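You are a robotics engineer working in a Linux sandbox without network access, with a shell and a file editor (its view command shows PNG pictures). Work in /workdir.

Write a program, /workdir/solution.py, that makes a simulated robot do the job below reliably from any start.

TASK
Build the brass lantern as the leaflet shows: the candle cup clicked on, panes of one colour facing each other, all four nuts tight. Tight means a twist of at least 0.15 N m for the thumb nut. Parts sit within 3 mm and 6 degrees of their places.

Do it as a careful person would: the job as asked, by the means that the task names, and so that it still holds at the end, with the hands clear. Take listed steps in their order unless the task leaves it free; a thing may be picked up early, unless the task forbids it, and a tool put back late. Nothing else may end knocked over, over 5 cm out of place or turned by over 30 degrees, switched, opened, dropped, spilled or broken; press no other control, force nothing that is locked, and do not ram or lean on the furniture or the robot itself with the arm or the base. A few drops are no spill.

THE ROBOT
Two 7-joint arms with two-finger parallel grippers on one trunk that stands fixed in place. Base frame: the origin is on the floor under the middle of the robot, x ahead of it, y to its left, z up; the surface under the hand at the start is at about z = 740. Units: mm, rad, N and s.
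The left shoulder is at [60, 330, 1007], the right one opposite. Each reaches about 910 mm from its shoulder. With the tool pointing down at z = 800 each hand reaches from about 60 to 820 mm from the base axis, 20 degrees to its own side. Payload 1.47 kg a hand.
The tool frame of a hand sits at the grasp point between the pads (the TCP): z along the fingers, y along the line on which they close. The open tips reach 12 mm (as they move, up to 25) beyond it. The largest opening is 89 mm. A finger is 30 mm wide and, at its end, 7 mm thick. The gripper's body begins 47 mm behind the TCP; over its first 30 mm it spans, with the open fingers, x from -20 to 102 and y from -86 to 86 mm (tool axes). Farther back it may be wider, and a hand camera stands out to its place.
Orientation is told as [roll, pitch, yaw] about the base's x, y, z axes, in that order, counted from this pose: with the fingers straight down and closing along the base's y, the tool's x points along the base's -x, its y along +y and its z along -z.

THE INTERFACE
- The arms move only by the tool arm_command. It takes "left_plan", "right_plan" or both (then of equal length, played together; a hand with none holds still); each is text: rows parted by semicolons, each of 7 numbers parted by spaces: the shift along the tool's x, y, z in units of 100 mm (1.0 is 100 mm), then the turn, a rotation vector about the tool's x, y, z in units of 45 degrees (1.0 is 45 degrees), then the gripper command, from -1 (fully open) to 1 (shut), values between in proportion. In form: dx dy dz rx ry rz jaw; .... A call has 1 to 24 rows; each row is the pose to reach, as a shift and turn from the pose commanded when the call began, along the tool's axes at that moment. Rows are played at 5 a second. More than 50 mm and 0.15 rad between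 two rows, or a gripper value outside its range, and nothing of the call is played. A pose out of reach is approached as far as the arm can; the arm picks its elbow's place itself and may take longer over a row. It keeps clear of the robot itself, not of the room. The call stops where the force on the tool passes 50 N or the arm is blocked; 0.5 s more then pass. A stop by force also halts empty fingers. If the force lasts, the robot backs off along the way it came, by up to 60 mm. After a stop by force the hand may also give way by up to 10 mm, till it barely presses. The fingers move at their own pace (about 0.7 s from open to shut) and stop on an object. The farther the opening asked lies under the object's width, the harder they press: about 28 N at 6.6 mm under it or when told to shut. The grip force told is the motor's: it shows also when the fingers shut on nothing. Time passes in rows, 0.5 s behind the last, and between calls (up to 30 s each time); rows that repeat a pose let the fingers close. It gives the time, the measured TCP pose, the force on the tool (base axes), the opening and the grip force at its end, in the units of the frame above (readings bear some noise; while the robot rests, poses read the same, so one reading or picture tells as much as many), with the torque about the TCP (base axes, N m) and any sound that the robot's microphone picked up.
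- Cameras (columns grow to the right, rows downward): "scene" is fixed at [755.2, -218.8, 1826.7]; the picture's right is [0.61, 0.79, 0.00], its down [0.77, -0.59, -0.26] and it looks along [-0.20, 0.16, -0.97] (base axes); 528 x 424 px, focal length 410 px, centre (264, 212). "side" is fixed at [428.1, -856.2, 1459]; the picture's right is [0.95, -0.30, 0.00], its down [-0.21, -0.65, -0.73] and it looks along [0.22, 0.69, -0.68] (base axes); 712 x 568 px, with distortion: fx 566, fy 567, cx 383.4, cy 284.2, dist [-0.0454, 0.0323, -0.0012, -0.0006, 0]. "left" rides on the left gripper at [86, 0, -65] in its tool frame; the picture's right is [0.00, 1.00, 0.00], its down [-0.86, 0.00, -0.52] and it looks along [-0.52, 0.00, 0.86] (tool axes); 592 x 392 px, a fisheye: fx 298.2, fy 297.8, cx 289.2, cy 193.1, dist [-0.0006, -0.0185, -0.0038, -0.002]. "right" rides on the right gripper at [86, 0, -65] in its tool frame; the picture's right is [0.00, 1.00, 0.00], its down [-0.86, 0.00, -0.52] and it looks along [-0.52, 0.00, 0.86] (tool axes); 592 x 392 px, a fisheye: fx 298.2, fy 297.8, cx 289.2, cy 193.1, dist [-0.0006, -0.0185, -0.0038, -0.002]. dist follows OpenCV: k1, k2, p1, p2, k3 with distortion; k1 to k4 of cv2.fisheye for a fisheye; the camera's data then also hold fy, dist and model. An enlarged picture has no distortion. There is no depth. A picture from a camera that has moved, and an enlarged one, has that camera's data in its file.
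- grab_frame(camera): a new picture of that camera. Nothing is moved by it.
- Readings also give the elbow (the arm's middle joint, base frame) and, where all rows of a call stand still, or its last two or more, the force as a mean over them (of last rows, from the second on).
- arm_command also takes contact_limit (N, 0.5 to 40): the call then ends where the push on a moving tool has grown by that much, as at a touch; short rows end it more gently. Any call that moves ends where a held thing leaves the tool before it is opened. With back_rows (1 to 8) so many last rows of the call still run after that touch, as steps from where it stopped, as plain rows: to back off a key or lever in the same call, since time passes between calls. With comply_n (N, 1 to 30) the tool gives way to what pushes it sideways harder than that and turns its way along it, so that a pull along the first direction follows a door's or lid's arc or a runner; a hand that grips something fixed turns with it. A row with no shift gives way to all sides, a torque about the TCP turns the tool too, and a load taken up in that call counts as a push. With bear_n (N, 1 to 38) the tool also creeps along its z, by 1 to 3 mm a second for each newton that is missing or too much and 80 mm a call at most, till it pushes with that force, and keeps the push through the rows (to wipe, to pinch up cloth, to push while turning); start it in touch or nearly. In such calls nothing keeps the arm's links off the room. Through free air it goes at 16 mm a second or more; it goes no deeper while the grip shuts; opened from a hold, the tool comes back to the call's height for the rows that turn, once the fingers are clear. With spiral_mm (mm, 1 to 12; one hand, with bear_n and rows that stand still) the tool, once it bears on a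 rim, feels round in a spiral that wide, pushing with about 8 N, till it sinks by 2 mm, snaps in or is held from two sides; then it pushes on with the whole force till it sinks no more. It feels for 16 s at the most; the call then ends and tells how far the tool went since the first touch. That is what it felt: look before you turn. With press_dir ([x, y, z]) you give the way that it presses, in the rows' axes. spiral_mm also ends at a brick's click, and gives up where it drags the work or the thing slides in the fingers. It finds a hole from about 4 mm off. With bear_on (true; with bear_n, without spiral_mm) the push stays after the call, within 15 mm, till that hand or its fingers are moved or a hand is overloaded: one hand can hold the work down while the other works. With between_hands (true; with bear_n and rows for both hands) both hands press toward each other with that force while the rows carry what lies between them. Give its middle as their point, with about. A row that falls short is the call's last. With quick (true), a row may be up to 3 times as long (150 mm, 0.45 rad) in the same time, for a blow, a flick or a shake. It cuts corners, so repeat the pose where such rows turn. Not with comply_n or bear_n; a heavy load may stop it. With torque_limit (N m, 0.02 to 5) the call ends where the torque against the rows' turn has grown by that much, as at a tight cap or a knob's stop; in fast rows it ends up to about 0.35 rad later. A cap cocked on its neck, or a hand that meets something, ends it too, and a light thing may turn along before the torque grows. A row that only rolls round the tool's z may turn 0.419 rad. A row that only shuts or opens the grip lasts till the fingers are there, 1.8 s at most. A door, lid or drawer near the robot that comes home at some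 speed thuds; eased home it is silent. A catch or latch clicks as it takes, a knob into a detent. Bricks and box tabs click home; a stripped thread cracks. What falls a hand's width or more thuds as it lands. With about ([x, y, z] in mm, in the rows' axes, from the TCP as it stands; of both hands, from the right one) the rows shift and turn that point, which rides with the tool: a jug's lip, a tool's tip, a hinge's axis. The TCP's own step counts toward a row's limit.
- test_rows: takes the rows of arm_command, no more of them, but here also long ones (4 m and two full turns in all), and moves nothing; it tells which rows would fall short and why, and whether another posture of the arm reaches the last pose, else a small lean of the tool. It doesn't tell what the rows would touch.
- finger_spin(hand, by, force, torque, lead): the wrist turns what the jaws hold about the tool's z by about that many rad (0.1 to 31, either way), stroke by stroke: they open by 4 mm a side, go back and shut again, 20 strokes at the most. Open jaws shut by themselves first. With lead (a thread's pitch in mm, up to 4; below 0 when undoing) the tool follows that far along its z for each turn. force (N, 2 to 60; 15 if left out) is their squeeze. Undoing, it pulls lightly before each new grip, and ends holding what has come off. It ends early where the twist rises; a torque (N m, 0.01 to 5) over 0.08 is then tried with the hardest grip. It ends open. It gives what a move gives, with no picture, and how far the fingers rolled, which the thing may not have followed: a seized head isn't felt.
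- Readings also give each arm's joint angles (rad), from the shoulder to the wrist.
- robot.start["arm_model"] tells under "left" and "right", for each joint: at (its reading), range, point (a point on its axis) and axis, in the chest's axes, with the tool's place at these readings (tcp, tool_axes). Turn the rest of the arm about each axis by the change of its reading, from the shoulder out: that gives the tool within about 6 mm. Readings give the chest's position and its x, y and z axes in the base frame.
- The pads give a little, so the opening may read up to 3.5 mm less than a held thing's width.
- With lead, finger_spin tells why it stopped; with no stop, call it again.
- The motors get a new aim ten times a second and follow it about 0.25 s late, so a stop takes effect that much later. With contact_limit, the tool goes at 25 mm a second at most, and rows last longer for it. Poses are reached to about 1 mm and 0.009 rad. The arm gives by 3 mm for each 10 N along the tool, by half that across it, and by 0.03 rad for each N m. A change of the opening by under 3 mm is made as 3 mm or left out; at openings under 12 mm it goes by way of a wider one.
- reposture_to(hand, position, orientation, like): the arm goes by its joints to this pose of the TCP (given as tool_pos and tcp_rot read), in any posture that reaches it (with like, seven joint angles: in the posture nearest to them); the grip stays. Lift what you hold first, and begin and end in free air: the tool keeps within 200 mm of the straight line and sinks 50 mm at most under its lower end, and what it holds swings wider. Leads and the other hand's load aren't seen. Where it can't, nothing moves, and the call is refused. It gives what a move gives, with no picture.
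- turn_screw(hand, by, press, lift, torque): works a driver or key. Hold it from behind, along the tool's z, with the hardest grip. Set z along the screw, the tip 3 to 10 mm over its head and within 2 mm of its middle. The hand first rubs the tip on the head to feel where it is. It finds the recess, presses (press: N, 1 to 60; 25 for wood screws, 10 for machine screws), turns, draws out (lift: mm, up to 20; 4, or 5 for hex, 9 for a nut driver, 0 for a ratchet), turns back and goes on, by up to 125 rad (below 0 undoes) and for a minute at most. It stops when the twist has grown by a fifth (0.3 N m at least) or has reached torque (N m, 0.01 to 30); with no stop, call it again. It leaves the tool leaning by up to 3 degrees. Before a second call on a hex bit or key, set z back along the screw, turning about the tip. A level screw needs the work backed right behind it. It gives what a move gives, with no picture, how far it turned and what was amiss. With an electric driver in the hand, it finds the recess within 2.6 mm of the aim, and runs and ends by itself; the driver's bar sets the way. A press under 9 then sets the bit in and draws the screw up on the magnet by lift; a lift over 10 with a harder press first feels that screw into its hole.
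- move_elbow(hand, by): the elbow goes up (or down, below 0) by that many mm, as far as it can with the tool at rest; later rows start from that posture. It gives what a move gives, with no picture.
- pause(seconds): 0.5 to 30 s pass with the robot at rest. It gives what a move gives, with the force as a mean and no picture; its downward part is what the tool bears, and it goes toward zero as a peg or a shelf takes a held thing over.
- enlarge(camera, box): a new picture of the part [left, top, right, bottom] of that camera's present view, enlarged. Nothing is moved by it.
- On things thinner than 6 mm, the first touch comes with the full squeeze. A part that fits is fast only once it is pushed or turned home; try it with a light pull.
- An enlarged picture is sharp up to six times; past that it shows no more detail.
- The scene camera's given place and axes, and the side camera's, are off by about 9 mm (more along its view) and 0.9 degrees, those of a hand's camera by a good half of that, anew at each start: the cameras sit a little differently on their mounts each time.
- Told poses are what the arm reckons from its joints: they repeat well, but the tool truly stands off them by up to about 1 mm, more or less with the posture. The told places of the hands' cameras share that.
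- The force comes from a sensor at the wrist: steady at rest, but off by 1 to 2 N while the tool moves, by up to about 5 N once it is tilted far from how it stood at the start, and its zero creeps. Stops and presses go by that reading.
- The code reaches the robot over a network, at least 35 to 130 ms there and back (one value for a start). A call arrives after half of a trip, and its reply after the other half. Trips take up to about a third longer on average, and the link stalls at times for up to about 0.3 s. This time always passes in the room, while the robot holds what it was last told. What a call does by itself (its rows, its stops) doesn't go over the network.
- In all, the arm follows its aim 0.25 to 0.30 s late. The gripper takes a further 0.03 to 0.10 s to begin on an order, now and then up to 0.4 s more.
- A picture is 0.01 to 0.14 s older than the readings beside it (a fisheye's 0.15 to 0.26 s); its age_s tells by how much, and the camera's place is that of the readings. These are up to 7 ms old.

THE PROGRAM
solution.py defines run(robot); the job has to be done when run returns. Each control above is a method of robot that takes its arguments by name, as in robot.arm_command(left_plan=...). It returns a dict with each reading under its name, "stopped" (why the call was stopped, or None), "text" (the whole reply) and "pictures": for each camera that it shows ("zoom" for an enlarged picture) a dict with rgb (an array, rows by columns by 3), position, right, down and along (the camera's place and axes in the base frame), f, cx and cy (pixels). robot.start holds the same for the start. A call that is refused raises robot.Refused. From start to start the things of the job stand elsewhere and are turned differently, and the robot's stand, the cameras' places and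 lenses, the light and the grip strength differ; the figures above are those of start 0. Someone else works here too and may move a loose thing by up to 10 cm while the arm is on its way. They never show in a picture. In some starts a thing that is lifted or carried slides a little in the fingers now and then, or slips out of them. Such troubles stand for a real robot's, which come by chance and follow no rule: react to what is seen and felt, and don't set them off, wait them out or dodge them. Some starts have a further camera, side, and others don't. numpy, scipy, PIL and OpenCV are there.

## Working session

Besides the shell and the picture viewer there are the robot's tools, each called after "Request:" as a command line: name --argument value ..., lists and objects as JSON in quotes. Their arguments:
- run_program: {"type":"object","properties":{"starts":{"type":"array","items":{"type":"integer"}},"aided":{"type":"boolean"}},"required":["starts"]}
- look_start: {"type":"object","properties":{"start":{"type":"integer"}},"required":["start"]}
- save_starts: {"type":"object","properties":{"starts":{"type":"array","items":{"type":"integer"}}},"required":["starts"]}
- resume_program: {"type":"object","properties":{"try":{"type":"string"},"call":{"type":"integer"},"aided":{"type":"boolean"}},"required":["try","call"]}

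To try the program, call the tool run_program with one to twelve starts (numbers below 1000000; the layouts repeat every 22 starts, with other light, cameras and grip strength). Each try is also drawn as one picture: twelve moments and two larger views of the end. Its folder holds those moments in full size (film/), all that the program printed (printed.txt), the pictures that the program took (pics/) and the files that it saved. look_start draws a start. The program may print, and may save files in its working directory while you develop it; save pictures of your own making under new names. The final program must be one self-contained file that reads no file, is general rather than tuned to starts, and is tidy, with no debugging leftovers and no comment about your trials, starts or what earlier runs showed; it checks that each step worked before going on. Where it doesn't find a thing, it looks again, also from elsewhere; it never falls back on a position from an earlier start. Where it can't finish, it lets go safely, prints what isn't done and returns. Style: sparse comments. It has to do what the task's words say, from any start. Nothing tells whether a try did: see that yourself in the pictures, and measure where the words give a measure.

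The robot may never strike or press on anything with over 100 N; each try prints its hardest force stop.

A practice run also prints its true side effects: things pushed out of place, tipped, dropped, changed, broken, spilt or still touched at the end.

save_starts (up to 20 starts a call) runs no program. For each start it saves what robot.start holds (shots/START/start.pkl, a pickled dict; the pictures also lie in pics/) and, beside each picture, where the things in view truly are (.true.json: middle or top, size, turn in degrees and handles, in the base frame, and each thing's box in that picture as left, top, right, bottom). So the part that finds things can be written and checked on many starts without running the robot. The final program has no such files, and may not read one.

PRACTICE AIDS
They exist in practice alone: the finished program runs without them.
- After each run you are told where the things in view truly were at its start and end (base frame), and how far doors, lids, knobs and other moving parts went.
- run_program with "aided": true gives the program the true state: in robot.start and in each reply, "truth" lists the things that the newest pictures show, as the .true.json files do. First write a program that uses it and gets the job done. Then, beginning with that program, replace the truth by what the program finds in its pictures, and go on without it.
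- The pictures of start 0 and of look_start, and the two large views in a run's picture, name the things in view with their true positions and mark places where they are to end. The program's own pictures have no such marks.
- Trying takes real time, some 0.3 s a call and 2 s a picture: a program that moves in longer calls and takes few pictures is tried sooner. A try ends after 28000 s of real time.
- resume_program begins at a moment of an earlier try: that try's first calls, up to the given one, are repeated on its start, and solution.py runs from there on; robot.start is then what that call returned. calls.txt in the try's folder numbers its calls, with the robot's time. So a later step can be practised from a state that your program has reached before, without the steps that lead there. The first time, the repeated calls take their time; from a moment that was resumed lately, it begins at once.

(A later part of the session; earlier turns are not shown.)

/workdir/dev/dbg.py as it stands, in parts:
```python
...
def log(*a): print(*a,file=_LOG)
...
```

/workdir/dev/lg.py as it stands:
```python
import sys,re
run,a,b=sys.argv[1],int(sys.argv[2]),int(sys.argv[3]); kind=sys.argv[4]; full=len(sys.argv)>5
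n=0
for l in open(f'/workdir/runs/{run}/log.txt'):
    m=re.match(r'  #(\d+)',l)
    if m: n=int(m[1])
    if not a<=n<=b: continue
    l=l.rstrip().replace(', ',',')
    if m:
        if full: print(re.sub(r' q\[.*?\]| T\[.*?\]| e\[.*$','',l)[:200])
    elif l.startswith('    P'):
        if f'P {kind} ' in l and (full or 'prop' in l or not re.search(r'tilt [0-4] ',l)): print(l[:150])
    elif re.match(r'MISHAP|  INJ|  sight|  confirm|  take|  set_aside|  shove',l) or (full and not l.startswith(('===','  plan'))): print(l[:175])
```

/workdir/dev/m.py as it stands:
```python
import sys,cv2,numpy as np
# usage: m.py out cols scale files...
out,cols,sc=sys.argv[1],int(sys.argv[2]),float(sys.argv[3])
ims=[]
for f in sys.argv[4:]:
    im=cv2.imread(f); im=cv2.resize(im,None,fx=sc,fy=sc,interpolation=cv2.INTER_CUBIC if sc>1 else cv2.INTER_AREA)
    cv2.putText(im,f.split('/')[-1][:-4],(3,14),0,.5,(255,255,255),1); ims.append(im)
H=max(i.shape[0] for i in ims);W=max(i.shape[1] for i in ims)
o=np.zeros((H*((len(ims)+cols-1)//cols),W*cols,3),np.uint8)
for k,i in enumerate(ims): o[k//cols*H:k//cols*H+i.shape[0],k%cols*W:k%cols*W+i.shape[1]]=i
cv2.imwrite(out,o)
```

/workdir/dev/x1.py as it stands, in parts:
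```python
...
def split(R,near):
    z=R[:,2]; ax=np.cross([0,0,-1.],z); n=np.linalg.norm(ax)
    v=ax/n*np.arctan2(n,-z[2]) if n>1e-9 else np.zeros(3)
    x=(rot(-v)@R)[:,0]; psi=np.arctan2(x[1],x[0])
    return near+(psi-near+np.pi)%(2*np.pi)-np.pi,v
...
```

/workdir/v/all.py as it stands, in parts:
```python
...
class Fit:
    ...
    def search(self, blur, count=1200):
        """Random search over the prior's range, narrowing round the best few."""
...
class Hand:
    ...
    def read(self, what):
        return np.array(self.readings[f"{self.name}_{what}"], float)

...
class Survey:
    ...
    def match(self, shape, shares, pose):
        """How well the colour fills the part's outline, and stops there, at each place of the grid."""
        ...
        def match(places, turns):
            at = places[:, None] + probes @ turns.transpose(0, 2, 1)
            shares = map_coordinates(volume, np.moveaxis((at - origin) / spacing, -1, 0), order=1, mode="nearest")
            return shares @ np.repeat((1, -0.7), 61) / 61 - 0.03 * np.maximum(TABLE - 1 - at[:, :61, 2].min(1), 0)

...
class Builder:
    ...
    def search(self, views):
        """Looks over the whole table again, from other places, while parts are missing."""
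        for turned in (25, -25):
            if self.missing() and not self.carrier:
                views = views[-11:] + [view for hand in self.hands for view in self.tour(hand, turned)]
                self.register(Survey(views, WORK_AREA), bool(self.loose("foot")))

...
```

```bash
cd /workdir; python3 dev/lg.py 020_start51 538 566 foot f | cut -c1-190 | head -48; ls runs/020_start51/d54* runs/020_start51/d55*
```

```text
  #538 1104s/1338 l arm_c n1  -> [550.8,366.6,805.6] F[1.3,-1.5,0.9] op3.4/25.5 
  take -> ('left','[-23.0,-0.0,64.5] R[173.9,0.0,46.6]') 14.2s
  #539 1105s/1340 l arm_c n3  -> [550.0,366.4,840.5] F[-0.3,-1.0,-5.8] op3.4/25.0 
  #540 1110s/1351 l arm_c n21  -> [583.1,183.6,874.3] F[8.0,9.7,4.4] op14.8/27.9 
  #541 1111s/1353 l arm_c n1  -> [582.5,183.4,873.3] F[6.8,9.6,3.6] op14.1/28.0 
MISHAP 541 try 2 the left hand was stopped: fell short
  take -> ('left','[-23.0,-0.0,64.5] R[173.9,0.0,46.6]') 0.0s
  #542 1116s/1365 l arm_c n19  -> [576.9,20.3,963.2] F[-0.9,-1.0,0.4] op3.0/25.1 
  #543 1116s/1366 l arm_c n1  -> [576.9,20.3,963.3] F[-0.9,-1.0,0.4] op3.0/25.0 
MISHAP 543 try 3 the left hand was stopped: fell short
  #544 1120s/1369 r arm_c n13  -> [349.2,-439.7,1020.9] F[0.2,0.0,0.1] op33.8/0.1 
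  #545 1121s/1371 l arm_c n3  -> [577.0,20.3,975.5] F[-0.7,-0.9,0.2] op3.0/25.3 
  take -> ('left','[-23.0,-0.0,64.5] R[173.9,0.0,46.6]') 0.0s
  #546 1122s/1373 l arm_c n4  -> [591.9,34.7,973.8] F[-0.8,-0.8,0.2] op3.0/25.4 
  #548 1126s/1377 r arm_c n13  -> [450.7,-288.4,1037.8] F[0.3,-0.3,0.0] op33.8/0.1 
  !! lantern_in the lantern is not where it was
  lantern [561.0,-2.9,739.8] R[-0.0,0.0,40.0] score -0.04 step [2.3,3.7,-0.5] [-0.03,0.04,-0.36] truth d[42.6,102.9,0.3] yaw -54.0 tilt 0 z[740.0,892.0]
  !! measure the lantern is not where it was
MISHAP 549 try 4 the lantern is not where it was
  #550 1129s/1382 r arm_c n13  -> [350.1,-440.5,1020.4] F[0.2,-0.2,-0.2] op33.8/0.0 
  #551 1132s/1385 l arm_c n13  -> [562.0,-1.9,989.8] F[-0.9,-0.1,-0.1] op3.0/24.9 
  #552 1136s/1389 l arm_c n13  -> [534.8,-34.9,989.9] F[-0.7,0.4,-0.4] op3.0/25.5 
  #554 1140s/1395 l arm_c n18  -> [565.5,-15.9,994.7] F[-0.8,-0.2,-0.5] op3.0/24.9 
  #556 1145s/1400 l arm_c n20  -> [570.8,-7.4,1014.3] F[-1.1,-0.5,-0.3] op3.0/24.8 
  #558 1149s/1406 l arm_c n18  -> [577.1,28.8,1009.8] F[-1.1,0.1,-0.6] op3.0/25.0 
  !! lantern_in the lantern is not where it was
  lantern [562.9,-6.9,739.8] R[0.1,0.1,40.8] score -0.02 step [1.3,-0.7,-0.5] [0.08,0.07,0.42] truth d[42.6,102.9,0.3] yaw -54.0 tilt 0 z[740.0,892.0]
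  register post 7.3s
    P foot brass  [561.6,-7.1,816.3] 0.76 tilt 0 truth d[42.6,102.9,0.3] yaw -54.0 tilt 0 z[740.0,892.0]
    missing []
  take -> ('left','[-23.0,-0.0,64.5] R[173.9,0.0,46.6]') 0.0s
  #560 1160s/1425 l arm_c n16  -> [585.0,31.7,992.7] F[-0.8,-0.7,-0.3] op3.0/25.4 
  #561 1164s/1429 l arm_c n16  -> [591.2,34.4,973.6] F[-0.7,-1.0,0.2] op3.0/25.1 
  #563 1168s/1434 r arm_c n13  -> [451.1,-288.4,1039.0] F[0.4,-0.5,0.0] op33.8/0.0 
  !! lantern_in the lantern is not where it was
  lantern [559.7,-1.8,740.5] R[-0.2,0.1,41.2] score -0.01 step [2.2,5.5,0.2] [-0.15,0.12,0.84] truth d[42.6,102.9,0.3] yaw -54.0 tilt 0 z[740.0,892.0]
  !! measure the lantern is not where it was
MISHAP 564 try 5 the lantern is not where it was
  #565 1171s/1438 r arm_c n13  -> [350.6,-440.2,1020.5] F[0.3,0.0,0.2] op33.8/0.1 
  #566 1174s/1442 l arm_c n13  -> [561.4,-2.2,989.3] F[-0.6,-0.2,0.0] op3.0/25.2 
runs/020_start51/d549_lantern0.jpg
runs/020_start51/d559_lantern0.jpg
runs/020_start51/d559_lantern1.jpg
runs/020_start51/d559_lantern2.jpg
runs/020_start51/d559_lantern3.jpg
```

```bash
cd /workdir; python3 dev/lg.py 020_start51 505 540 pane f | grep -v "    P" | cut -c1-170 | tail -32; ls runs/020_start51/film; python3 dev/m.py v/o.jpg 3 0.9 runs/020_start51/d549_lantern0.jpg runs/020_start51/d559_lantern0.jpg runs/020_start51/d559_lantern3.jpg
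```

```text
  !! take the pane can't be taken to its place
  #518 1066s/1296 l arm_c n14  -> [579.9,384.6,809.5] F[-1.0,-0.1,-0.2] op88.9/0.0 
  sight pane [546.2,430.1,747.0] R[65.8,70.4,61.6] scores [0.85] truth d[0.2,0.1,-0.1] yaw -93.0 tilt 90 z[740.0,754.0]
  #520 1067s/1298 l arm_c n2  -> [580.4,395.3,798.4] F[-1.4,-0.2,-0.3] op88.9/0.0 
  #521 1070s/1301 l arm_c n8 {'contact_limit': 4} -> [582.7,425.1,771.9] F[-1.5,-0.2,-0.4] op88.9/0.0 
  feel -> 0.1199795733748547 2.2s
  #522 1071s/1302 l arm_c n5 {'contact_limit': 3} -> [582.8,428.2,761.0] F[-1.4,-0.3,-0.1] op88.9/0.1 
  feel -> 0.028189145087713127 1.0s
  #523 1072s/1302 l arm_c n2  -> [582.4,424.5,765.2] F[-1.4,-0.6,0.0] op88.9/0.1 
  #524 1074s/1304 l arm_c n1  -> [582.5,424.4,765.4] F[-1.5,-0.5,0.1] op72.6/27.7 
  take -> ('left','[-11.1,-36.4,15.0] R[-82.3,-43.2,-42.8]') 10.9s
  #525 1075s/1305 l arm_c n3  -> [582.3,424.5,799.9] F[-1.1,-0.4,-1.0] op72.6/28.2 
  #526 1079s/1310 l arm_c n17  -> [575.1,374.3,861.5] F[-0.8,0.9,-1.2] op72.6/28.2 
  #527 1083s/1314 l arm_c n17  -> [570.0,331.6,826.3] F[-0.1,1.4,-0.8] op72.6/27.6 
  load score [0.83,0.83] step [-0.23,0.23,0.08] [-0.42,0.01,-0.26] doubt [0.13,0.1,0.14] [0.15,0.35,0.21]
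  rack score 0.64 step [-0.3,0.1,0.0] [0.0,0.0,0.08] doubt [0.3,0.16,0.13]
  #529 1085s/1318 l arm_c n2  -> [570.0,332.1,818.3] F[-0.5,1.7,-0.7] op72.6/27.7 
  #530 1087s/1322 l arm_c n9 {'contact_limit': np.int64(7)} -> [569.9,331.8,799.5] F[-0.4,1.5,-0.7] op72.6/28.1 ['stopped in row 9']
  feel -> 4.82267346394306 3.4s
  #531 1088s/1323 l arm_c n1  -> [569.9,331.8,799.5] F[-0.6,1.5,-0.6] op88.5/0.1 
  #532 1090s/1324 l arm_c n5  -> [569.9,332.0,870.8] F[-0.2,1.2,-0.8] op88.5/0.1 
  set_aside -> None 31.2s
  #533 1094s/1329 l arm_c n18  -> [563.1,378.2,851.6] F[-0.3,0.2,-0.3] op33.1/0.0 
  #534 1099s/1332 l arm_c n17  -> [558.0,412.0,833.6] F[0.3,-0.5,0.9] op33.1/0.0 
  sight pane [542.8,299.2,793.3] R[-66.5,69.2,59.9] scores [0.67] truth d[-1.6,1.8,0.2] yaw 175.0 tilt 90 z[749.0,837.0]
  #536 1100s/1334 l arm_c n2  -> [552.7,400.5,825.3] F[0.5,-0.9,0.7] op33.1/0.0 
  #537 1103s/1337 l arm_c n8 {'contact_limit': 4} -> [550.4,366.4,805.4] F[0.0,-0.8,1.1] op33.1/0.0 
  feel -> 0.1809210837546429 2.2s
  #538 1104s/1338 l arm_c n1  -> [550.8,366.6,805.6] F[1.3,-1.5,0.9] op3.4/25.5 
  take -> ('left','[-23.0,-0.0,64.5] R[173.9,0.0,46.6]') 14.2s
  #539 1105s/1340 l arm_c n3  -> [550.0,366.4,840.5] F[-0.3,-1.0,-5.8] op3.4/25.0 
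  #540 1110s/1351 l arm_c n21  -> [583.1,183.6,874.3] F[8.0,9.7,4.4] op14.8/27.9 
00_0s.png
01_41s.png
02_122s.png
03_178s.png
04_262s.png
05_373s.png
06_575s.png
07_801s.png
08_990s.png
09_1164s.png
10_1446s.png
11_1649s.png
```

View /workdir/v/o.jpg

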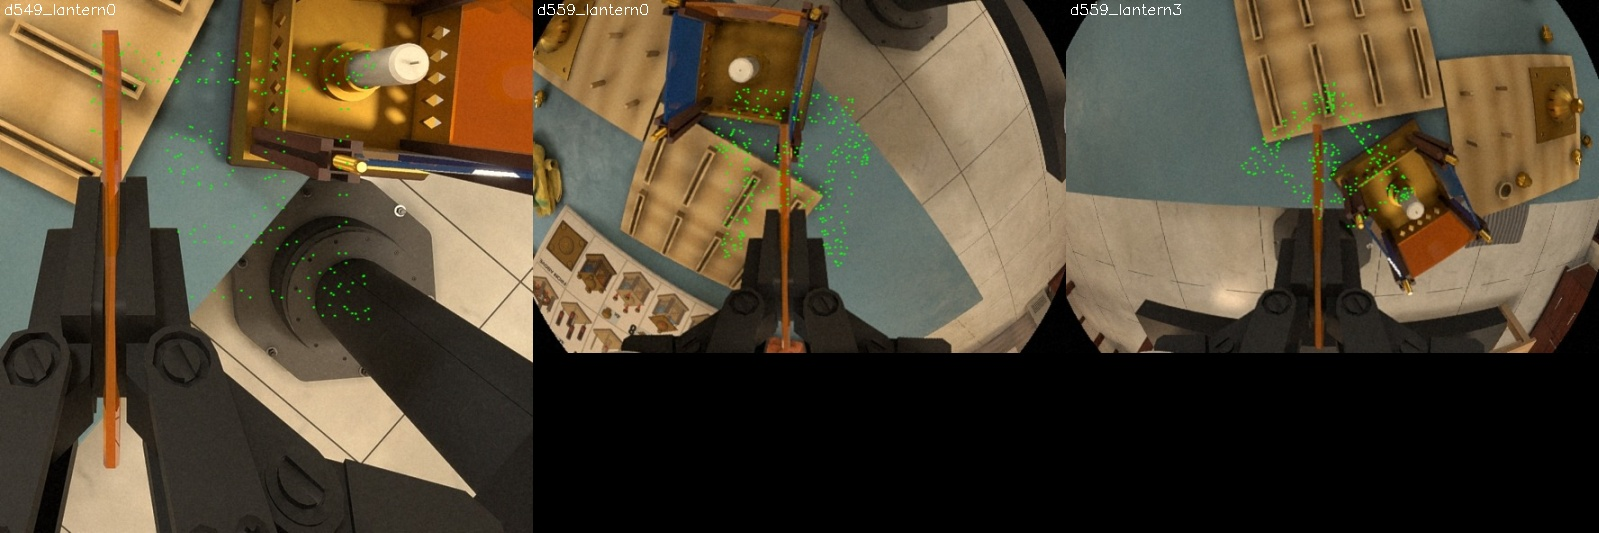

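```bash
cd /workdir; ls runs/020_start45 | grep -v -E "^d[0-9]|^st_"; cat > v/a.py <<'E'
import re,glob,pickle,numpy as np,collections
W=collections.defaultdict(list)
for f in glob.glob('/workdir/runs/0[12]*/log.txt'):
    if f.split('/')[-2][:3] not in('019','020'): continue
    L=open(f).read().split('\n'); kind=None
    for i,l in enumerate(L):
        m=re.match(r'  sight (\w+)',l)
        if m: kind=m[1]
        if l.startswith('  take ->') and '0.0s' not in l and '0.1s' not in l:
            prev=[x for x in L[i-8:i] if 'contact_limit' in x]; nx=[x for x in L[i+1:i+4] if x.startswith('  #')]
            if prev and nx and ' n3 ' in nx[0]:
                g=lambda x:np.array(eval(re.search(r'F(\[.*?\])',x)[1])); W[kind].append(g(nx[0])-g(prev[-1]))
for k,v in W.items(): v=np.array(v); print(k,len(v),np.percentile(v[:,2],[0,5,50,95,100]).round(1),'lateral',np.percentile(np.hypot(v[:,0],v[:,1]),[50,95,100]).round(1))
for d in sorted(glob.glob('/workdir/runs/0[12]*_start*')):
    fs=sorted(glob.glob(d+'/pics/000_scene.true.json'))
    if fs: print(d); break
E
python3 v/a.py; head -c 1500 runs/020_start45/printed.txt; head -3 runs/020_start45/calls.txt | cut -c1-200
```

```text
calls.txt
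film
film.png
log.txt
pics
printed.txt
solution.py
views.txt
cup 23 [-1.3 -1.2 -0.7 -0.4  0.1] lateral [0.2 0.5 0.5]
candle 22 [-0.7 -0.6 -0.2  0.   0.1] lateral [0.3 0.6 0.6]
post 75 [-1.  -0.8 -0.4 -0.1  0.1] lateral [0.3 0.6 0.7]
panel 91 [-3.2 -1.6 -0.9 -0.4 -0.1] lateral [0.3 0.8 1.5]
pane 66 [-6.9 -1.3 -0.5 -0.1  0.1] lateral [0.3 0.7 0.8]
nut 94 [-1.5 -1.1 -0.7 -0.3  0.1] lateral [0.3 0.7 1.4]
roof 11 [-3.3 -3.1 -2.7 -2.3 -2.3] lateral [0.4 0.5 0.5]
cup tries 1 call 93; cup tries 2 call 153; candle tries 1 call 182; panel tries 2 call 354; panel tries 1 call 460; pane tries 5 call 573; nut tries 1 call 741; nut tries 1 call 797; The lantern is built.
1 5.2 s arm_command
2 10.2 s arm_command
3 15.0 s arm_command
```

```bash
cd /workdir; wc src/*.py dev/*.py | tail -70; cat src/a_base.py src/b_shape.py
```

```text
    82    496   3997 src/b_shape.py
   138    858   5951 src/c_parts.py
   216   1292  11049 src/d_fit.py
   238   1382  11276 src/e_hand.py
   306   1997  16108 src/f_find.py
   192   1479  10552 src/g_plan.py
   837   4899  42605 src/h_job.py
    35    120   2005 dev/ba.py
    44    123   2556 dev/cam.py
    30     76   2229 dev/d1.py
    59    155   3963 dev/d2.py
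    21     68   1431 dev/d3.py
    17     29    991 dev/d4.py
    33    147   1914 dev/dbg.py
    12     51    711 dev/dbg0.py
    39    123   2350 dev/dims.py
    60    136   3860 dev/e1.py
    30    142   2001 dev/e2.py
    10     26    398 dev/e3.py
    22     55   1164 dev/e4.py
     5     11    135 dev/e5.py
     6     12    177 dev/e6.py
    19     46   1439 dev/e7.py
    34    105   2033 dev/e8.py
    34     71   1167 dev/e9.py
     9     23    323 dev/ed.py
     6     17    249 dev/fast.py
    24     72    960 dev/inject.py
    13     65    644 dev/lg.py
    11     41    589 dev/m.py
    57    190   3359 dev/off.py
    11     20    368 dev/ortho.py
     5     26    322 dev/pn.py
    12     38    596 dev/t1.py
     7     34    527 dev/t10.py
    10     24    367 dev/t11.py
    12     41    690 dev/t12.py
    13     34    561 dev/t13.py
    15     47    904 dev/t14.py
    23     77   1433 dev/t15.py
     9     41    645 dev/t16.py
    32    115   1754 dev/t17.py
     7     31    389 dev/t18.py
     8     37    509 dev/t19.py
    38    123   2434 dev/t2.py
    17     67   1089 dev/t20.py
    24    104   1607 dev/t21.py
    18     86   1353 dev/t22.py
    15     34    960 dev/t23.py
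    32    186   2341 dev/t24.py
     7     27    492 dev/t25.py
     5     12    291 dev/t26.py
    20     75   1532 dev/t27.py
    17     74    995 dev/t28.py
    15     47    885 dev/t29.py
     8     42    650 dev/t3.py
    13     33    794 dev/t30.py
    16     62   1097 dev/t31.py
    17     53   1226 dev/t32.py
    24    120   1328 dev/t34.py
    29    106   1609 dev/t4.py
    33    124   1830 dev/t5.py
    12     21    569 dev/t6.py
    46    115   2376 dev/t7.py
    25     70   1334 dev/t8.py
    11     33    677 dev/t9.py
   126    513   7535 dev/trace.py
    41    109   2138 dev/x0.py
    73    216   4108 dev/x1.py
  3568  17574 190426 total
"""Builds the brass lantern: cup, candle, posts, pierced panels, panes, roof, thumb nuts."""
from collections import namedtuple
from contextlib import suppress
from copy import copy
from functools import lru_cache
from itertools import product, takewhile

import cv2
import numpy as np
from numpy.linalg import inv, norm
from scipy.ndimage import gaussian_filter, map_coordinates, maximum_filter1d
from scipy.optimize import least_squares
from scipy.spatial import ConvexHull, cKDTree
from scipy.spatial.distance import cdist
from scipy.spatial.transform import Rotation

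TABLE = 740.0
BOARD = 749.0
X, Y, Z = np.eye(3)
DEG = np.pi / 180
RANDOM = np.random.default_rng(0)


# ---------------------------------------------------------------- geometry

def rot(vector):
    return Rotation.from_rotvec(vector).as_matrix()


def rotvec(R):
    return Rotation.from_matrix(R[:3, :3]).as_rotvec()


def frame(p=(0, 0, 0), R=np.eye(3)):
    T = np.eye(4)
    T[:3, :3], T[:3, 3] = R, p
    return T


def rigid(T):
    u, _, vt = np.linalg.svd(T[:3, :3])
    return frame(T[:3, 3], u @ vt)


def shift(x=0.0, y=0.0, z=0.0):
    return frame((x, y, z))


def turn(axis, angle):
    return frame(R=rot(axis * angle))


def apply(T, points):
    return np.asarray(points, float) @ T[:3, :3].T + T[:3, 3]


def unit(v):
    return v / (norm(v, axis=-1, keepdims=True) + 1e-12)


def dot(a, b):
    return (a * b).sum(-1)


def wrap(angle, period=2 * np.pi):
    return (angle + period / 2) % period - period / 2


def heading(v):
    return np.arctan2(v[1], v[0])


def upright(T, height=0.0):
    """The pose without its tilt, taken out about the point at that height."""
    return frame(apply(T, height * Z) - height * Z) @ turn(Z, heading(T[:3, 0]))


def between(a, b):
    """The shortest rotation vector that takes direction a to direction b."""
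    axis = np.cross(a, b)
    return unit(axis) * np.arctan2(norm(axis), a @ b)


# ---------------------------------------------------------------- shapes

class Shape:
    """Convex solids for hiding and clearance, and points on edges for fitting to pictures."""

    def __init__(self, spacing=1.5):
        self.spacing = spacing
        self.solids, self.rows = [], []

    def line(self, a, b, left, right=None, smooth=False):
        a, b = np.asarray(a, float), np.asarray(b, float)
        count = int(norm(b - a) / self.spacing + 0.8)
        for t in (np.arange(count) + 0.5) / count:
            self.rows.append([*(a + (b - a) * t), *unit(b - a), *left, *(left if right is None else right), smooth])

    def loop(self, points, normal):
        for a, b in zip(points, np.roll(points, -1, 0)):
            self.line(a, b, normal)

    def stack(self, levels, edges=True):
        """A solid through a pile of polygons, each counter-clockwise seen from the next."""
        levels = np.asarray(levels, float)
        axis = unit(np.cross(levels[0, 1] - levels[0, 0], levels[0, 2] - levels[0, 1]))
        along = np.roll(levels, -1, 1) - levels
        faces = unit(np.cross(along[:-1], levels[1:] - levels[:-1]))
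        count = levels.shape[1]
        for low, high, sides in zip(levels, levels[1:], faces):
            if (high[0] - low[0]) @ axis > 0.01:
                step = max(1, count // 16)
                normals = np.vstack([sides[::step], -axis, axis])
                corners = np.vstack([low[::step], high[::step]])
                self.solids.append((normals, (np.vstack([low, high]) @ normals.T).max(0), corners))
        if edges:
            caps = np.concatenate([np.tile(-axis, (1, count, 1)), faces, np.tile(axis, (1, count, 1))])
            for i, level in enumerate(levels):
                for j in range(count):
                    under, over = caps[i, j], caps[i + 1, j]
                    self.line(level[j], level[j] + along[i, j], under, over, under @ over > 0.9)
                    if i < len(faces):
                        beside = faces[i, j - 1]
                        self.line(level[j], levels[i + 1, j], beside, over, beside @ over > 0.8)
        return self

    def lathe(self, profile, sides=32, at=(0, 0), edges=True):
        return self.stack([polygon(r, z, sides, at) for r, z in profile], edges)

    def box(self, low, high, edges=False):
        (a, b, c), (d, e, f) = np.minimum(low, high), np.maximum(low, high)
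        return self.stack([[(a, b, z), (d, b, z), (d, e, z), (a, e, z)] for z in (c, f)], edges)

    def done(self):
        rows = np.array(self.rows, float).reshape(-1, 13)
        self.points, self.tangents, self.left, self.right = (rows[:, i:i + 3] for i in (0, 3, 6, 9))
        self.smooth = rows[:, 12] > 0
        self.corners = np.vstack([solid[2] for solid in self.solids])
        halves = np.vstack([(c + np.roll(c, k, 0)) / 2 for _, _, c in self.solids for k in (1, len(c) // 2)])
        self.hull = np.vstack([self.corners, halves, self.points[::4]])
        self.middle = (self.corners.min(0) + self.corners.max(0)) / 2
        self.radius = norm(self.corners - self.middle, axis=1).max()
        return self

    def hides(self, eye, points):
        hidden = np.zeros(len(points), bool)
        for normals, offsets, _ in self.solids:
            gap = offsets - 0.15 - normals @ eye
            rate = (points - eye) @ normals.T
            with np.errstate(divide="ignore", invalid="ignore"):
                t = gap / rate
            enter = np.where(rate < 0, t, 0).max(1)
            hidden |= np.maximum(enter, 0) < np.minimum(np.where(rate > 0, t, 1).min(1), 1)
        return hidden

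    def distance(self, points):
        return np.min([(points @ normals.T - offsets).max(1) for normals, offsets, _ in self.solids], 0)


def polygon(r, z, sides=32, at=(0, 0)):
    angles = (np.arange(sides) + 0.5) * 2 * np.pi / sides
    r = r / np.cos(np.pi / sides) if sides == 4 else r
    return np.c_[at[0] + r * np.cos(angles), at[1] + r * np.sin(angles), np.full(sides, z)]
```

```bash
cd /workdir; cat src/c_parts.py src/d_fit.py
```

```text
RODS = np.array([(50, 50), (50, -50), (-50, 50), (-50, -50)], float)
RING, PEGS = (-85, 72), list(product((5, 75), (67, 133)))
HOLDERS = [(x, y) for x in (-99, -33, 33, 99) for y in (-60, 60)]
FLOOR_Z, POST_TOP_Z, ROOF_TOP_Z, ROD_TOP_Z = 24.0, 134.0, 137.0, 152.0


def foot_shape():
    shape = Shape(2).lathe([(69.9, 3.2), (69.9, 9.2)], 4).lathe([(68.1, 12.1), (63, FLOOR_Z)], 4)
    shape.box((-60, -60, 0), (60, 60, 12))
    for at in RODS:
        shape.lathe([(3, FLOOR_Z), (3, 131.8)], 4, at).lathe([(3, 131.8), (3, 150.4), (2, ROD_TOP_Z)], 16, at)
    return shape.lathe([(4, FLOOR_Z), (4, 31.8), (2.8, 33)], 16).done()


def cup_shape():
    shape = Shape().lathe([(19, 0), (19, 10)]).lathe([(13.5, 10), (13.5, 27)])
    shape.loop(polygon(11.9, 27), Z)
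    return shape.done()


def post_shape():
    shape = Shape().lathe([(9, 0), (9, 110)], 4, edges=False)
    for quarter in range(4):
        R = rot(Z * quarter * np.pi / 2)
        shape.line(R @ [9, 9, 0], R @ [9, 9, 110], R @ X, R @ Y)
        for side in (1, -1):
            shape.line(R @ [9, 2 * side, 5], R @ [9, 2 * side, 105], R @ X)
        for z, out in ((0, -Z), (110, Z)):
            shape.line(R @ [5.5, -3.75, z], R @ [5.5, 3.75, z], out)
            shape.line(R @ [4.45, -4.45, z], R @ [4.45, 4.45, z], out)
            for side in (1, -1):
                mouth = R @ [9, 3.75 * side, z]
                shape.line(mouth, R @ [9, 9 * side, z], R @ X, out)
                shape.line(mouth, R @ [9, 2 * side, z] - 5 * out, R @ X)
                shape.line(mouth, R @ [5.5, 3.75 * side, z], out)
    return shape.done()


def sheet_shape(height, pierced):
    outline = [(-42.5, 0), (42.5, 0), (44, 5), (44, height - 5),
               (42.5, height), (-42.5, height), (-44, height - 5), (-44, 5)]
    shape = Shape(2).stack([[(x, y, z) for x, z in outline] for y in (1.5, -1.5)])
    for x in np.arange(-28, 29, 14) if pierced else ():
        for y in (1.5, -1.5):
            shape.loop(np.array([(x - 4.5, y, 18), (x, y, 8), (x + 4.5, y, 18), (x, y, 28)]), unit(y * Y))
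    return shape.done()


def roof_shape():
    shape = Shape(2).lathe([(64, 0), (64, 3)], 4)
    for at in RODS:
        shape.loop(polygon(4, 3, 16, at), Z)
    shape.lathe([(34, 3), (33.5, 20), (30, 30), (23, 38), (11, 45)], 16, edges=False)
    return shape.lathe([(12, 45), (12, 67.3), (6, 72), (0.5, 74)]).done()


def nut_shape():
    shape = Shape().lathe([(7.4, 0), (7.4, 12)]).lathe([(12.4, 12), (12.4, 24)]).lathe([(11, 24), (1, 33)])
    shape.loop(polygon(3.8, 0, 16), -Z)
    return shape.done()


def board_shape():
    shape = Shape(3).box((-125, -160, 0), (125, 160, 9), edges=True).lathe([(14.5, 9), (14.5, 22)], 16, RING)
    shape.loop(polygon(11, 22, 16, RING), Z)
    for at in PEGS:
        shape.lathe([(3, 9), (3, 45)], 4, at, edges=False)
    return shape.done()


def rack_shape():
    shape = Shape(4).box((-125, -125, 0), (125, 125, 9), edges=True)
    for x, y in HOLDERS:
        shape.box((x - 6, y - 49, 9), (x + 6, y + 49, 23), edges=True)
    return shape.done()


SHAPES = {
    "foot": foot_shape(), "cup": cup_shape(), "post": post_shape(), "roof": roof_shape(),
    "candle": Shape().lathe([(8.5, 0), (10.5, 2), (10.5, 58), (8.5, 60)]).done(),
    "panel": sheet_shape(36, True), "pane": sheet_shape(72, False),
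    "nut": nut_shape(), "board": board_shape(), "rack": rack_shape(),
    "wick": Shape(0.3).lathe([(0.8, 60.5), (0.8, 66)], 8).done(),
    "thread": Shape(0.5).lathe([(3, ROOF_TOP_Z), (3, 150.4), (2, ROD_TOP_Z)], 16).done(),
}


def merged(items):
    """One shape out of several (shape, pose) pairs."""
    whole = Shape()
    whole.rows = np.vstack([np.c_[apply(T, s.points), np.hstack([v @ T[:3, :3].T for v in (s.tangents, s.left, s.right)]),
                                  s.smooth] for s, T in items])
    for shape, T in items:
        for normals, offsets, corners in shape.solids:
            turned = normals @ T[:3, :3].T
            whole.solids.append((turned, offsets + turned @ T[:3, 3], apply(T, corners)))
    return whole.done()


def tip_depth(opening):
    """How far the fingertips reach beyond the TCP."""
    return np.sqrt(55 ** 2 - (opening / 2 - 9) ** 2) - 29.9


@lru_cache(maxsize=None)
def gripper_shape(opening):
    shape, tip, y = Shape(), tip_depth(opening), opening / 2
    for side in (1, -1):
        shape.box((-15, side * y, tip - 38), (15, side * (y + 7), tip))
        shape.box((-9, side * y, tip - 38), (9, side * (y + 13), tip - 9))
        link = [(y + 1, tip - 37), (y + 16, tip - 38), (51 + 0.8 * y, tip - 60 - 0.4 * y),
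                (51 + 0.8 * y, tip - 74 - 0.3 * y), (45, -92), (min(y + 1, 22), -47)]
        shape.stack([[(x, side * v, z) for v, z in link[::-side]] for x in (-16, 16)], edges=False)
    shape.stack([[(-x, -51, z), (x, -51, z), (x, 51, z), (-x, 51, z)] for x, z in ((38, -155), (24, -47))], edges=False)
    shape.lathe([(95, -300), (95, -215), (48, -190), (48, -155)], 8, edges=False)
    for half, outline in ((15, [(72, -78), (97, -64), (108, -88), (88, -102)]),
                          (6, [(32, -114), (78, -86), (84, -96), (32, -128)])):
        shape.stack([[(x, v, z) for x, z in outline] for v in (-half, half)], edges=False)
    return shape.done()


@lru_cache(maxsize=None)
def finger_shape(opening):
    """What of the gripper can hide things from its own camera."""
    shape = Shape()
    shape.solids = gripper_shape(opening).solids[:7]
    return shape.done()


def finger_outline():
    """The edges of the wide open fingers that their camera sees against the room."""
    shape, y = Shape(0.7).box((-1, -1, -1), (1, 1, 1)), 44.42
    for side in (1, -1):
        for line in (((15, y + 6.9, 2), (15, y + 6.9, 8)), ((15, y + 2, 9.7), (15, y + 5.5, 9.7)),
                     ((-10, y, 10.5), (10, y, 10.5)), ((-15.1, y, -20), (-15.1, y, 7))):
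            shape.line(*np.array(line) * [1, side, 1], X)
    shape.done().radius = 50
    return shape
# ---------------------------------------------------------------- pictures

LENS_TILT = 31.2 * DEG
LENS = frame((86, 0, -65), np.array([[0, 1, 0], [-np.cos(LENS_TILT), 0, -np.sin(LENS_TILT)],
                                     [-np.sin(LENS_TILT), 0, np.cos(LENS_TILT)]]).T)


def told_pose(picture):
    return rigid(frame(picture["position"], np.array([picture["right"], picture["down"], picture["along"]]).T))


class View:
    """A hand camera's picture; lens is the camera's told pose on the tool, mount its true one relative to that."""

    def __init__(self, picture, lens, mount, opening=89.0, table=None):
        self.rgb = np.ascontiguousarray(picture["rgb"])
        self.focal = np.array([picture["f"], picture.get("fy", picture["f"])])
        self.centre = np.array([picture["cx"], picture["cy"]]) - 0.5
        self.dist = picture["dist"] if picture.get("model") == "fisheye" else None
        self.told = told_pose(picture)
        self.tool, self.pose = self.told @ inv(lens), self.told @ mount
        self.table, self.fingers = table, [(finger_shape(round(opening)), self.tool)]
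        self.maps = {}

    @property
    def eye(self):
        return self.pose[:3, 3]

    def bend(self, angle):
        return 1 + angle ** 2 * np.polyval(self.dist[::-1], angle ** 2)

    def project(self, points):
        v = (points - self.eye) @ self.pose[:3, :3]
        if self.dist is None:
            return v[..., :2] / np.maximum(v[..., 2:], 1e-3) * self.focal + self.centre
        r = np.hypot(v[..., :1], v[..., 1:2]) + 1e-9
        angle = np.minimum(np.arctan2(r, v[..., 2:]), 1.4)
        return v[..., :2] / r * angle * self.bend(angle) * self.focal + self.centre

    def rays(self, pixels):
        """Directions in the camera's axes."""
        x = (pixels - self.centre) / self.focal
        if self.dist is None:
            return unit(np.c_[x, np.ones(len(x))])
        angle = r = norm(x, axis=1, keepdims=True)
        for _ in range(10):
            angle = r / self.bend(angle)
        return np.c_[unit(x) * np.sin(angle), np.cos(angle)]

    def inside(self, pixels, margin=3):
        within = ((pixels > margin) & (pixels < np.array(self.rgb.shape[1::-1]) - 1 - margin)).all(-1)
        return within if self.dist is None else within & (norm(pixels - self.centre, axis=-1) < 0.97 * self.focal[0])

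    def silhouette(self, shape, pose):
        mask = np.zeros(self.rgb.shape[:2], np.uint8)
        for _, _, corners in shape.solids:
            cv2.fillConvexPoly(mask, cv2.convexHull(self.project(apply(pose, corners)).round().astype(np.int32)), 1)
        return cv2.dilate(mask, np.ones((5, 5), np.uint8)) > 0

    def image(self, level):
        if level not in self.maps:
            self.maps[level] = (cv2.pyrDown(self.image(level - 1)) if level
                                else cv2.GaussianBlur(self.rgb.astype(np.float32), (0, 0), 0.7))
        return self.maps[level]

    def grain(self, level):
        """Edge direction per pixel, as a doubled angle whose length saturates with contrast."""
        if ("grain", level) not in self.maps:
            gx, gy = (cv2.Sobel(self.image(level), cv2.CV_32F, *d, scale=1 / 8) for d in ((1, 0), (0, 1)))
            xx, xy, yy = (gx * gx).sum(2), (gx * gy).sum(2), (gy * gy).sum(2)
            field = np.dstack([xx - yy, 2 * xy]) / (xx + yy + 60)[..., None]
            self.maps["grain", level] = cv2.GaussianBlur(field, (0, 0), 0.6)
        return self.maps["grain", level]

    def ignoring(self, shape, pose):
        """A copy of the view in which the shape's edges count for nothing."""
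        view, pixels = copy(self), Edges(self, shape, pose, most=5000).pixels
        view.maps = {("grain", level): self.grain(level).copy() for level in range(5)}
        for level, pixel in product(range(5), pixels):
            cv2.circle(view.maps["grain", level], (pixel / 2 ** level).round().astype(int), 1 + (level == 0), 0, -1)
        return view


def lookup(image, pixels):
    flat = pixels.astype(np.float32).reshape(len(pixels), -1, 2)
    values = cv2.remap(image, flat, None, cv2.INTER_LINEAR, borderMode=cv2.BORDER_REPLICATE)
    return values.reshape(pixels.shape[:-1] + image.shape[2:])


class Edges:
    """The edge points of a shape that a view shows, and how they move when the shape does."""

    def __init__(self, view, shape, pose, others=(), most=400):
        self.view = view
        eye = apply(inv(pose), view.eye)
        sight = eye - shape.points
        left, right = (sight * shape.left).sum(1) > 0, (sight * shape.right).sum(1) > 0
        index = np.flatnonzero(np.where(shape.smooth, left ^ right, left | right))
        points = apply(pose, shape.points[index])
        pixels = view.project(points)
        step = view.project(points + 0.1 * shape.tangents[index] @ pose[:3, :3].T) - pixels
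        keep = np.flatnonzero(view.inside(pixels))
        length = np.cumsum(norm(step[keep], axis=1))
        if len(keep):
            stride = max(length[-1] / most, np.percentile(np.diff(length, prepend=0), 80))
            keep = keep[np.diff(length // stride, prepend=-1) > 0]
        keep = keep[~shape.hides(eye, shape.points[index[keep]])]
        self.whole = len(keep)
        ray = apply(pose, shape.middle) - view.eye
        for other, where in [*view.fingers, *others]:
            offset = apply(where, other.middle) - view.eye
            if len(keep) and norm(np.cross(offset, unit(ray))) < other.radius + shape.radius:
                back = inv(where)
                keep = keep[~other.hides(apply(back, view.eye), apply(back, points[keep]))]
        self.index, self.points, self.pixels = index[keep], points[keep], pixels[keep]
        self.along = unit(step[keep])
        self.across = self.along[:, ::-1] * [1, -1]
        self.rate = np.stack([view.project(self.points + 0.1 * a) - self.pixels for a in (X, Y, Z)], 2) / 0.1
        self.scale = np.median(norm(self.rate, axis=(1, 2))) / 2 ** 0.5 if len(keep) else 1.0

    def motion(self, pivot):
        """Pixel shift per step along, and per turn about, the axes of the pivot frame."""
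        swing = np.cross((self.points - pivot[:3, 3])[:, None], self.rate)
        return np.concatenate([self.rate @ pivot[:3, :3], swing @ pivot[:3, :3]], 2)

    def level(self, blur):
        return int(np.clip(np.round(np.log2(blur * self.scale)), 0, 4))

    def agreement(self, blur, pixels=None):
        level = self.level(blur)
        field = lookup(self.view.grain(level), (self.pixels[None] if pixels is None else pixels) / 2 ** level)
        nx, ny = self.across.T
        return field[..., 0] * (nx * nx - ny * ny) + field[..., 1] * (2 * nx * ny)

    def offsets(self, reach):
        """Signed pixel distances to the likeliest edge across each point, and a trust in each."""
        level = self.level(reach / 4)
        size = 2 ** level
        reach = max(reach * self.scale / size, 1.5)
        steps = np.arange(-np.ceil(reach) - 2, np.ceil(reach) + 2.1, 0.5)
        grid = (self.pixels[:, None, None] / size + steps[:, None, None] * self.across[:, None, None]
                + np.array([-1.5, 0, 1.5])[:, None] * self.along[:, None, None])
        profile = lookup(self.view.image(level), grid).mean(2)
        slope = norm(profile[:, 2:] - profile[:, :-2], axis=2)
        before, middle, after = slope[:, :-2], slope[:, 1:-1], slope[:, 2:]
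        steps = steps[2:-2]
        trust = middle ** 2 / (middle ** 2 + 36) * ((middle >= before) & (middle > after))
        merit = trust * middle ** 0.25 * np.exp(-(steps / reach) ** 2)
        best = np.arange(len(merit)), merit.argmax(1)
        fine = 0.25 * (after[best] - before[best]) / np.maximum(2 * middle[best] - before[best] - after[best], 1e-6)
        return (steps[best[1]] + np.clip(fine, -0.5, 0.5)) * size, trust[best]


class Fit:
    """Fits a shape's pose to views. spread: the prior's deviations along and about the pivot's axes."""

    def __init__(self, shape, pose, views, others, spread, pivot=None):
        self.shape, self.views, self.others = shape, views, others
        self.spread = np.array(spread, float) * [1, 1, 1, DEG, DEG, DEG]
        self.pivot = frame(apply(pose, shape.middle)) if pivot is None else pivot
        self.first, self.step = pose, np.zeros(6)
        self.score = 0.0

    @property
    def pose(self):
        return self.pivot @ frame(self.step[:3], rot(self.step[3:])) @ inv(self.pivot) @ self.first

    def edges(self, most):
        found = [Edges(view, self.shape, self.pose, self.others, most) for view in self.views]
        pivot = self.pivot @ shift(*self.step[:3])
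        return [(e, e.motion(pivot)) for e in found if len(e.index) > 5]

    def search(self, blur, count=1200):
        """Random search over the prior's range, narrowing round the best few."""
        edges = self.edges(160)
        if not edges:
            return self
        width = np.minimum(2.5 * self.spread, 1e3)
        fine = np.minimum(self.spread, blur * np.r_[1, 1, 1, [1.5 / self.shape.radius] * 3])
        tries = RANDOM.uniform(-1, 1, (count, 6)) * width - self.step
        tries[0] = 0
        for blur, width in ((blur, fine), (blur / 2, fine / 2), (blur / 3, fine / 4), (blur / 4, fine)):
            score = sum(e.agreement(blur, e.pixels + (m @ tries.T).transpose(2, 0, 1)).sum(1) for e, m in edges)
            score /= sum(len(e.index) for e, _ in edges)
            score -= 0.003 * (((self.step + tries) / (self.spread + 1e-9)) ** 2).sum(1)
            best = tries[np.argsort(-score)[:12]]
            tries = np.vstack([best, np.repeat(best, 24, 0) + RANDOM.normal(size=(288, 6)) * width])
        self.step, self.score = self.step + best[0], score.max()
        return self

    def refine(self, reaches=(1.5, 1.0, 0.6, 0.4)):
        for reach in reaches:
            rows, misses, trusts = [], [], []
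            for e, motion in self.edges(500):
                offset, trust = e.offsets(reach)
                noise = 0.4 + 0.25 * reach * e.scale
                rows.append((e.across[:, :, None] * motion).sum(1) * self.spread / noise)
                misses.append(offset / noise)
                trusts.append(trust)
            if not rows:
                self.score = 0.0
                return self
            rows, misses, trusts = np.vstack(rows), np.concatenate(misses), np.concatenate(trusts)
            now, change = self.step / (self.spread + 1e-12), np.zeros(6)
            for _ in range(6):
                weight = 0.25 * trusts / (1 + (misses - rows @ change) ** 2 / 2) ** 2
                normal = rows.T @ (rows * weight[:, None]) + np.eye(6)
                change = np.linalg.solve(normal, rows.T @ (weight * misses) - now)
            self.step = self.step + change * self.spread
            self.doubt = np.sqrt(np.diag(inv(normal))) * self.spread
        edges = [e for e, _ in self.edges(500)]
        enough = max(sum(len(e.index) for e in edges), 0.4 * sum(e.whole for e in edges), 30)
        self.score = sum(e.agreement(0.3).sum() for e in edges) / enough
        return self
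```

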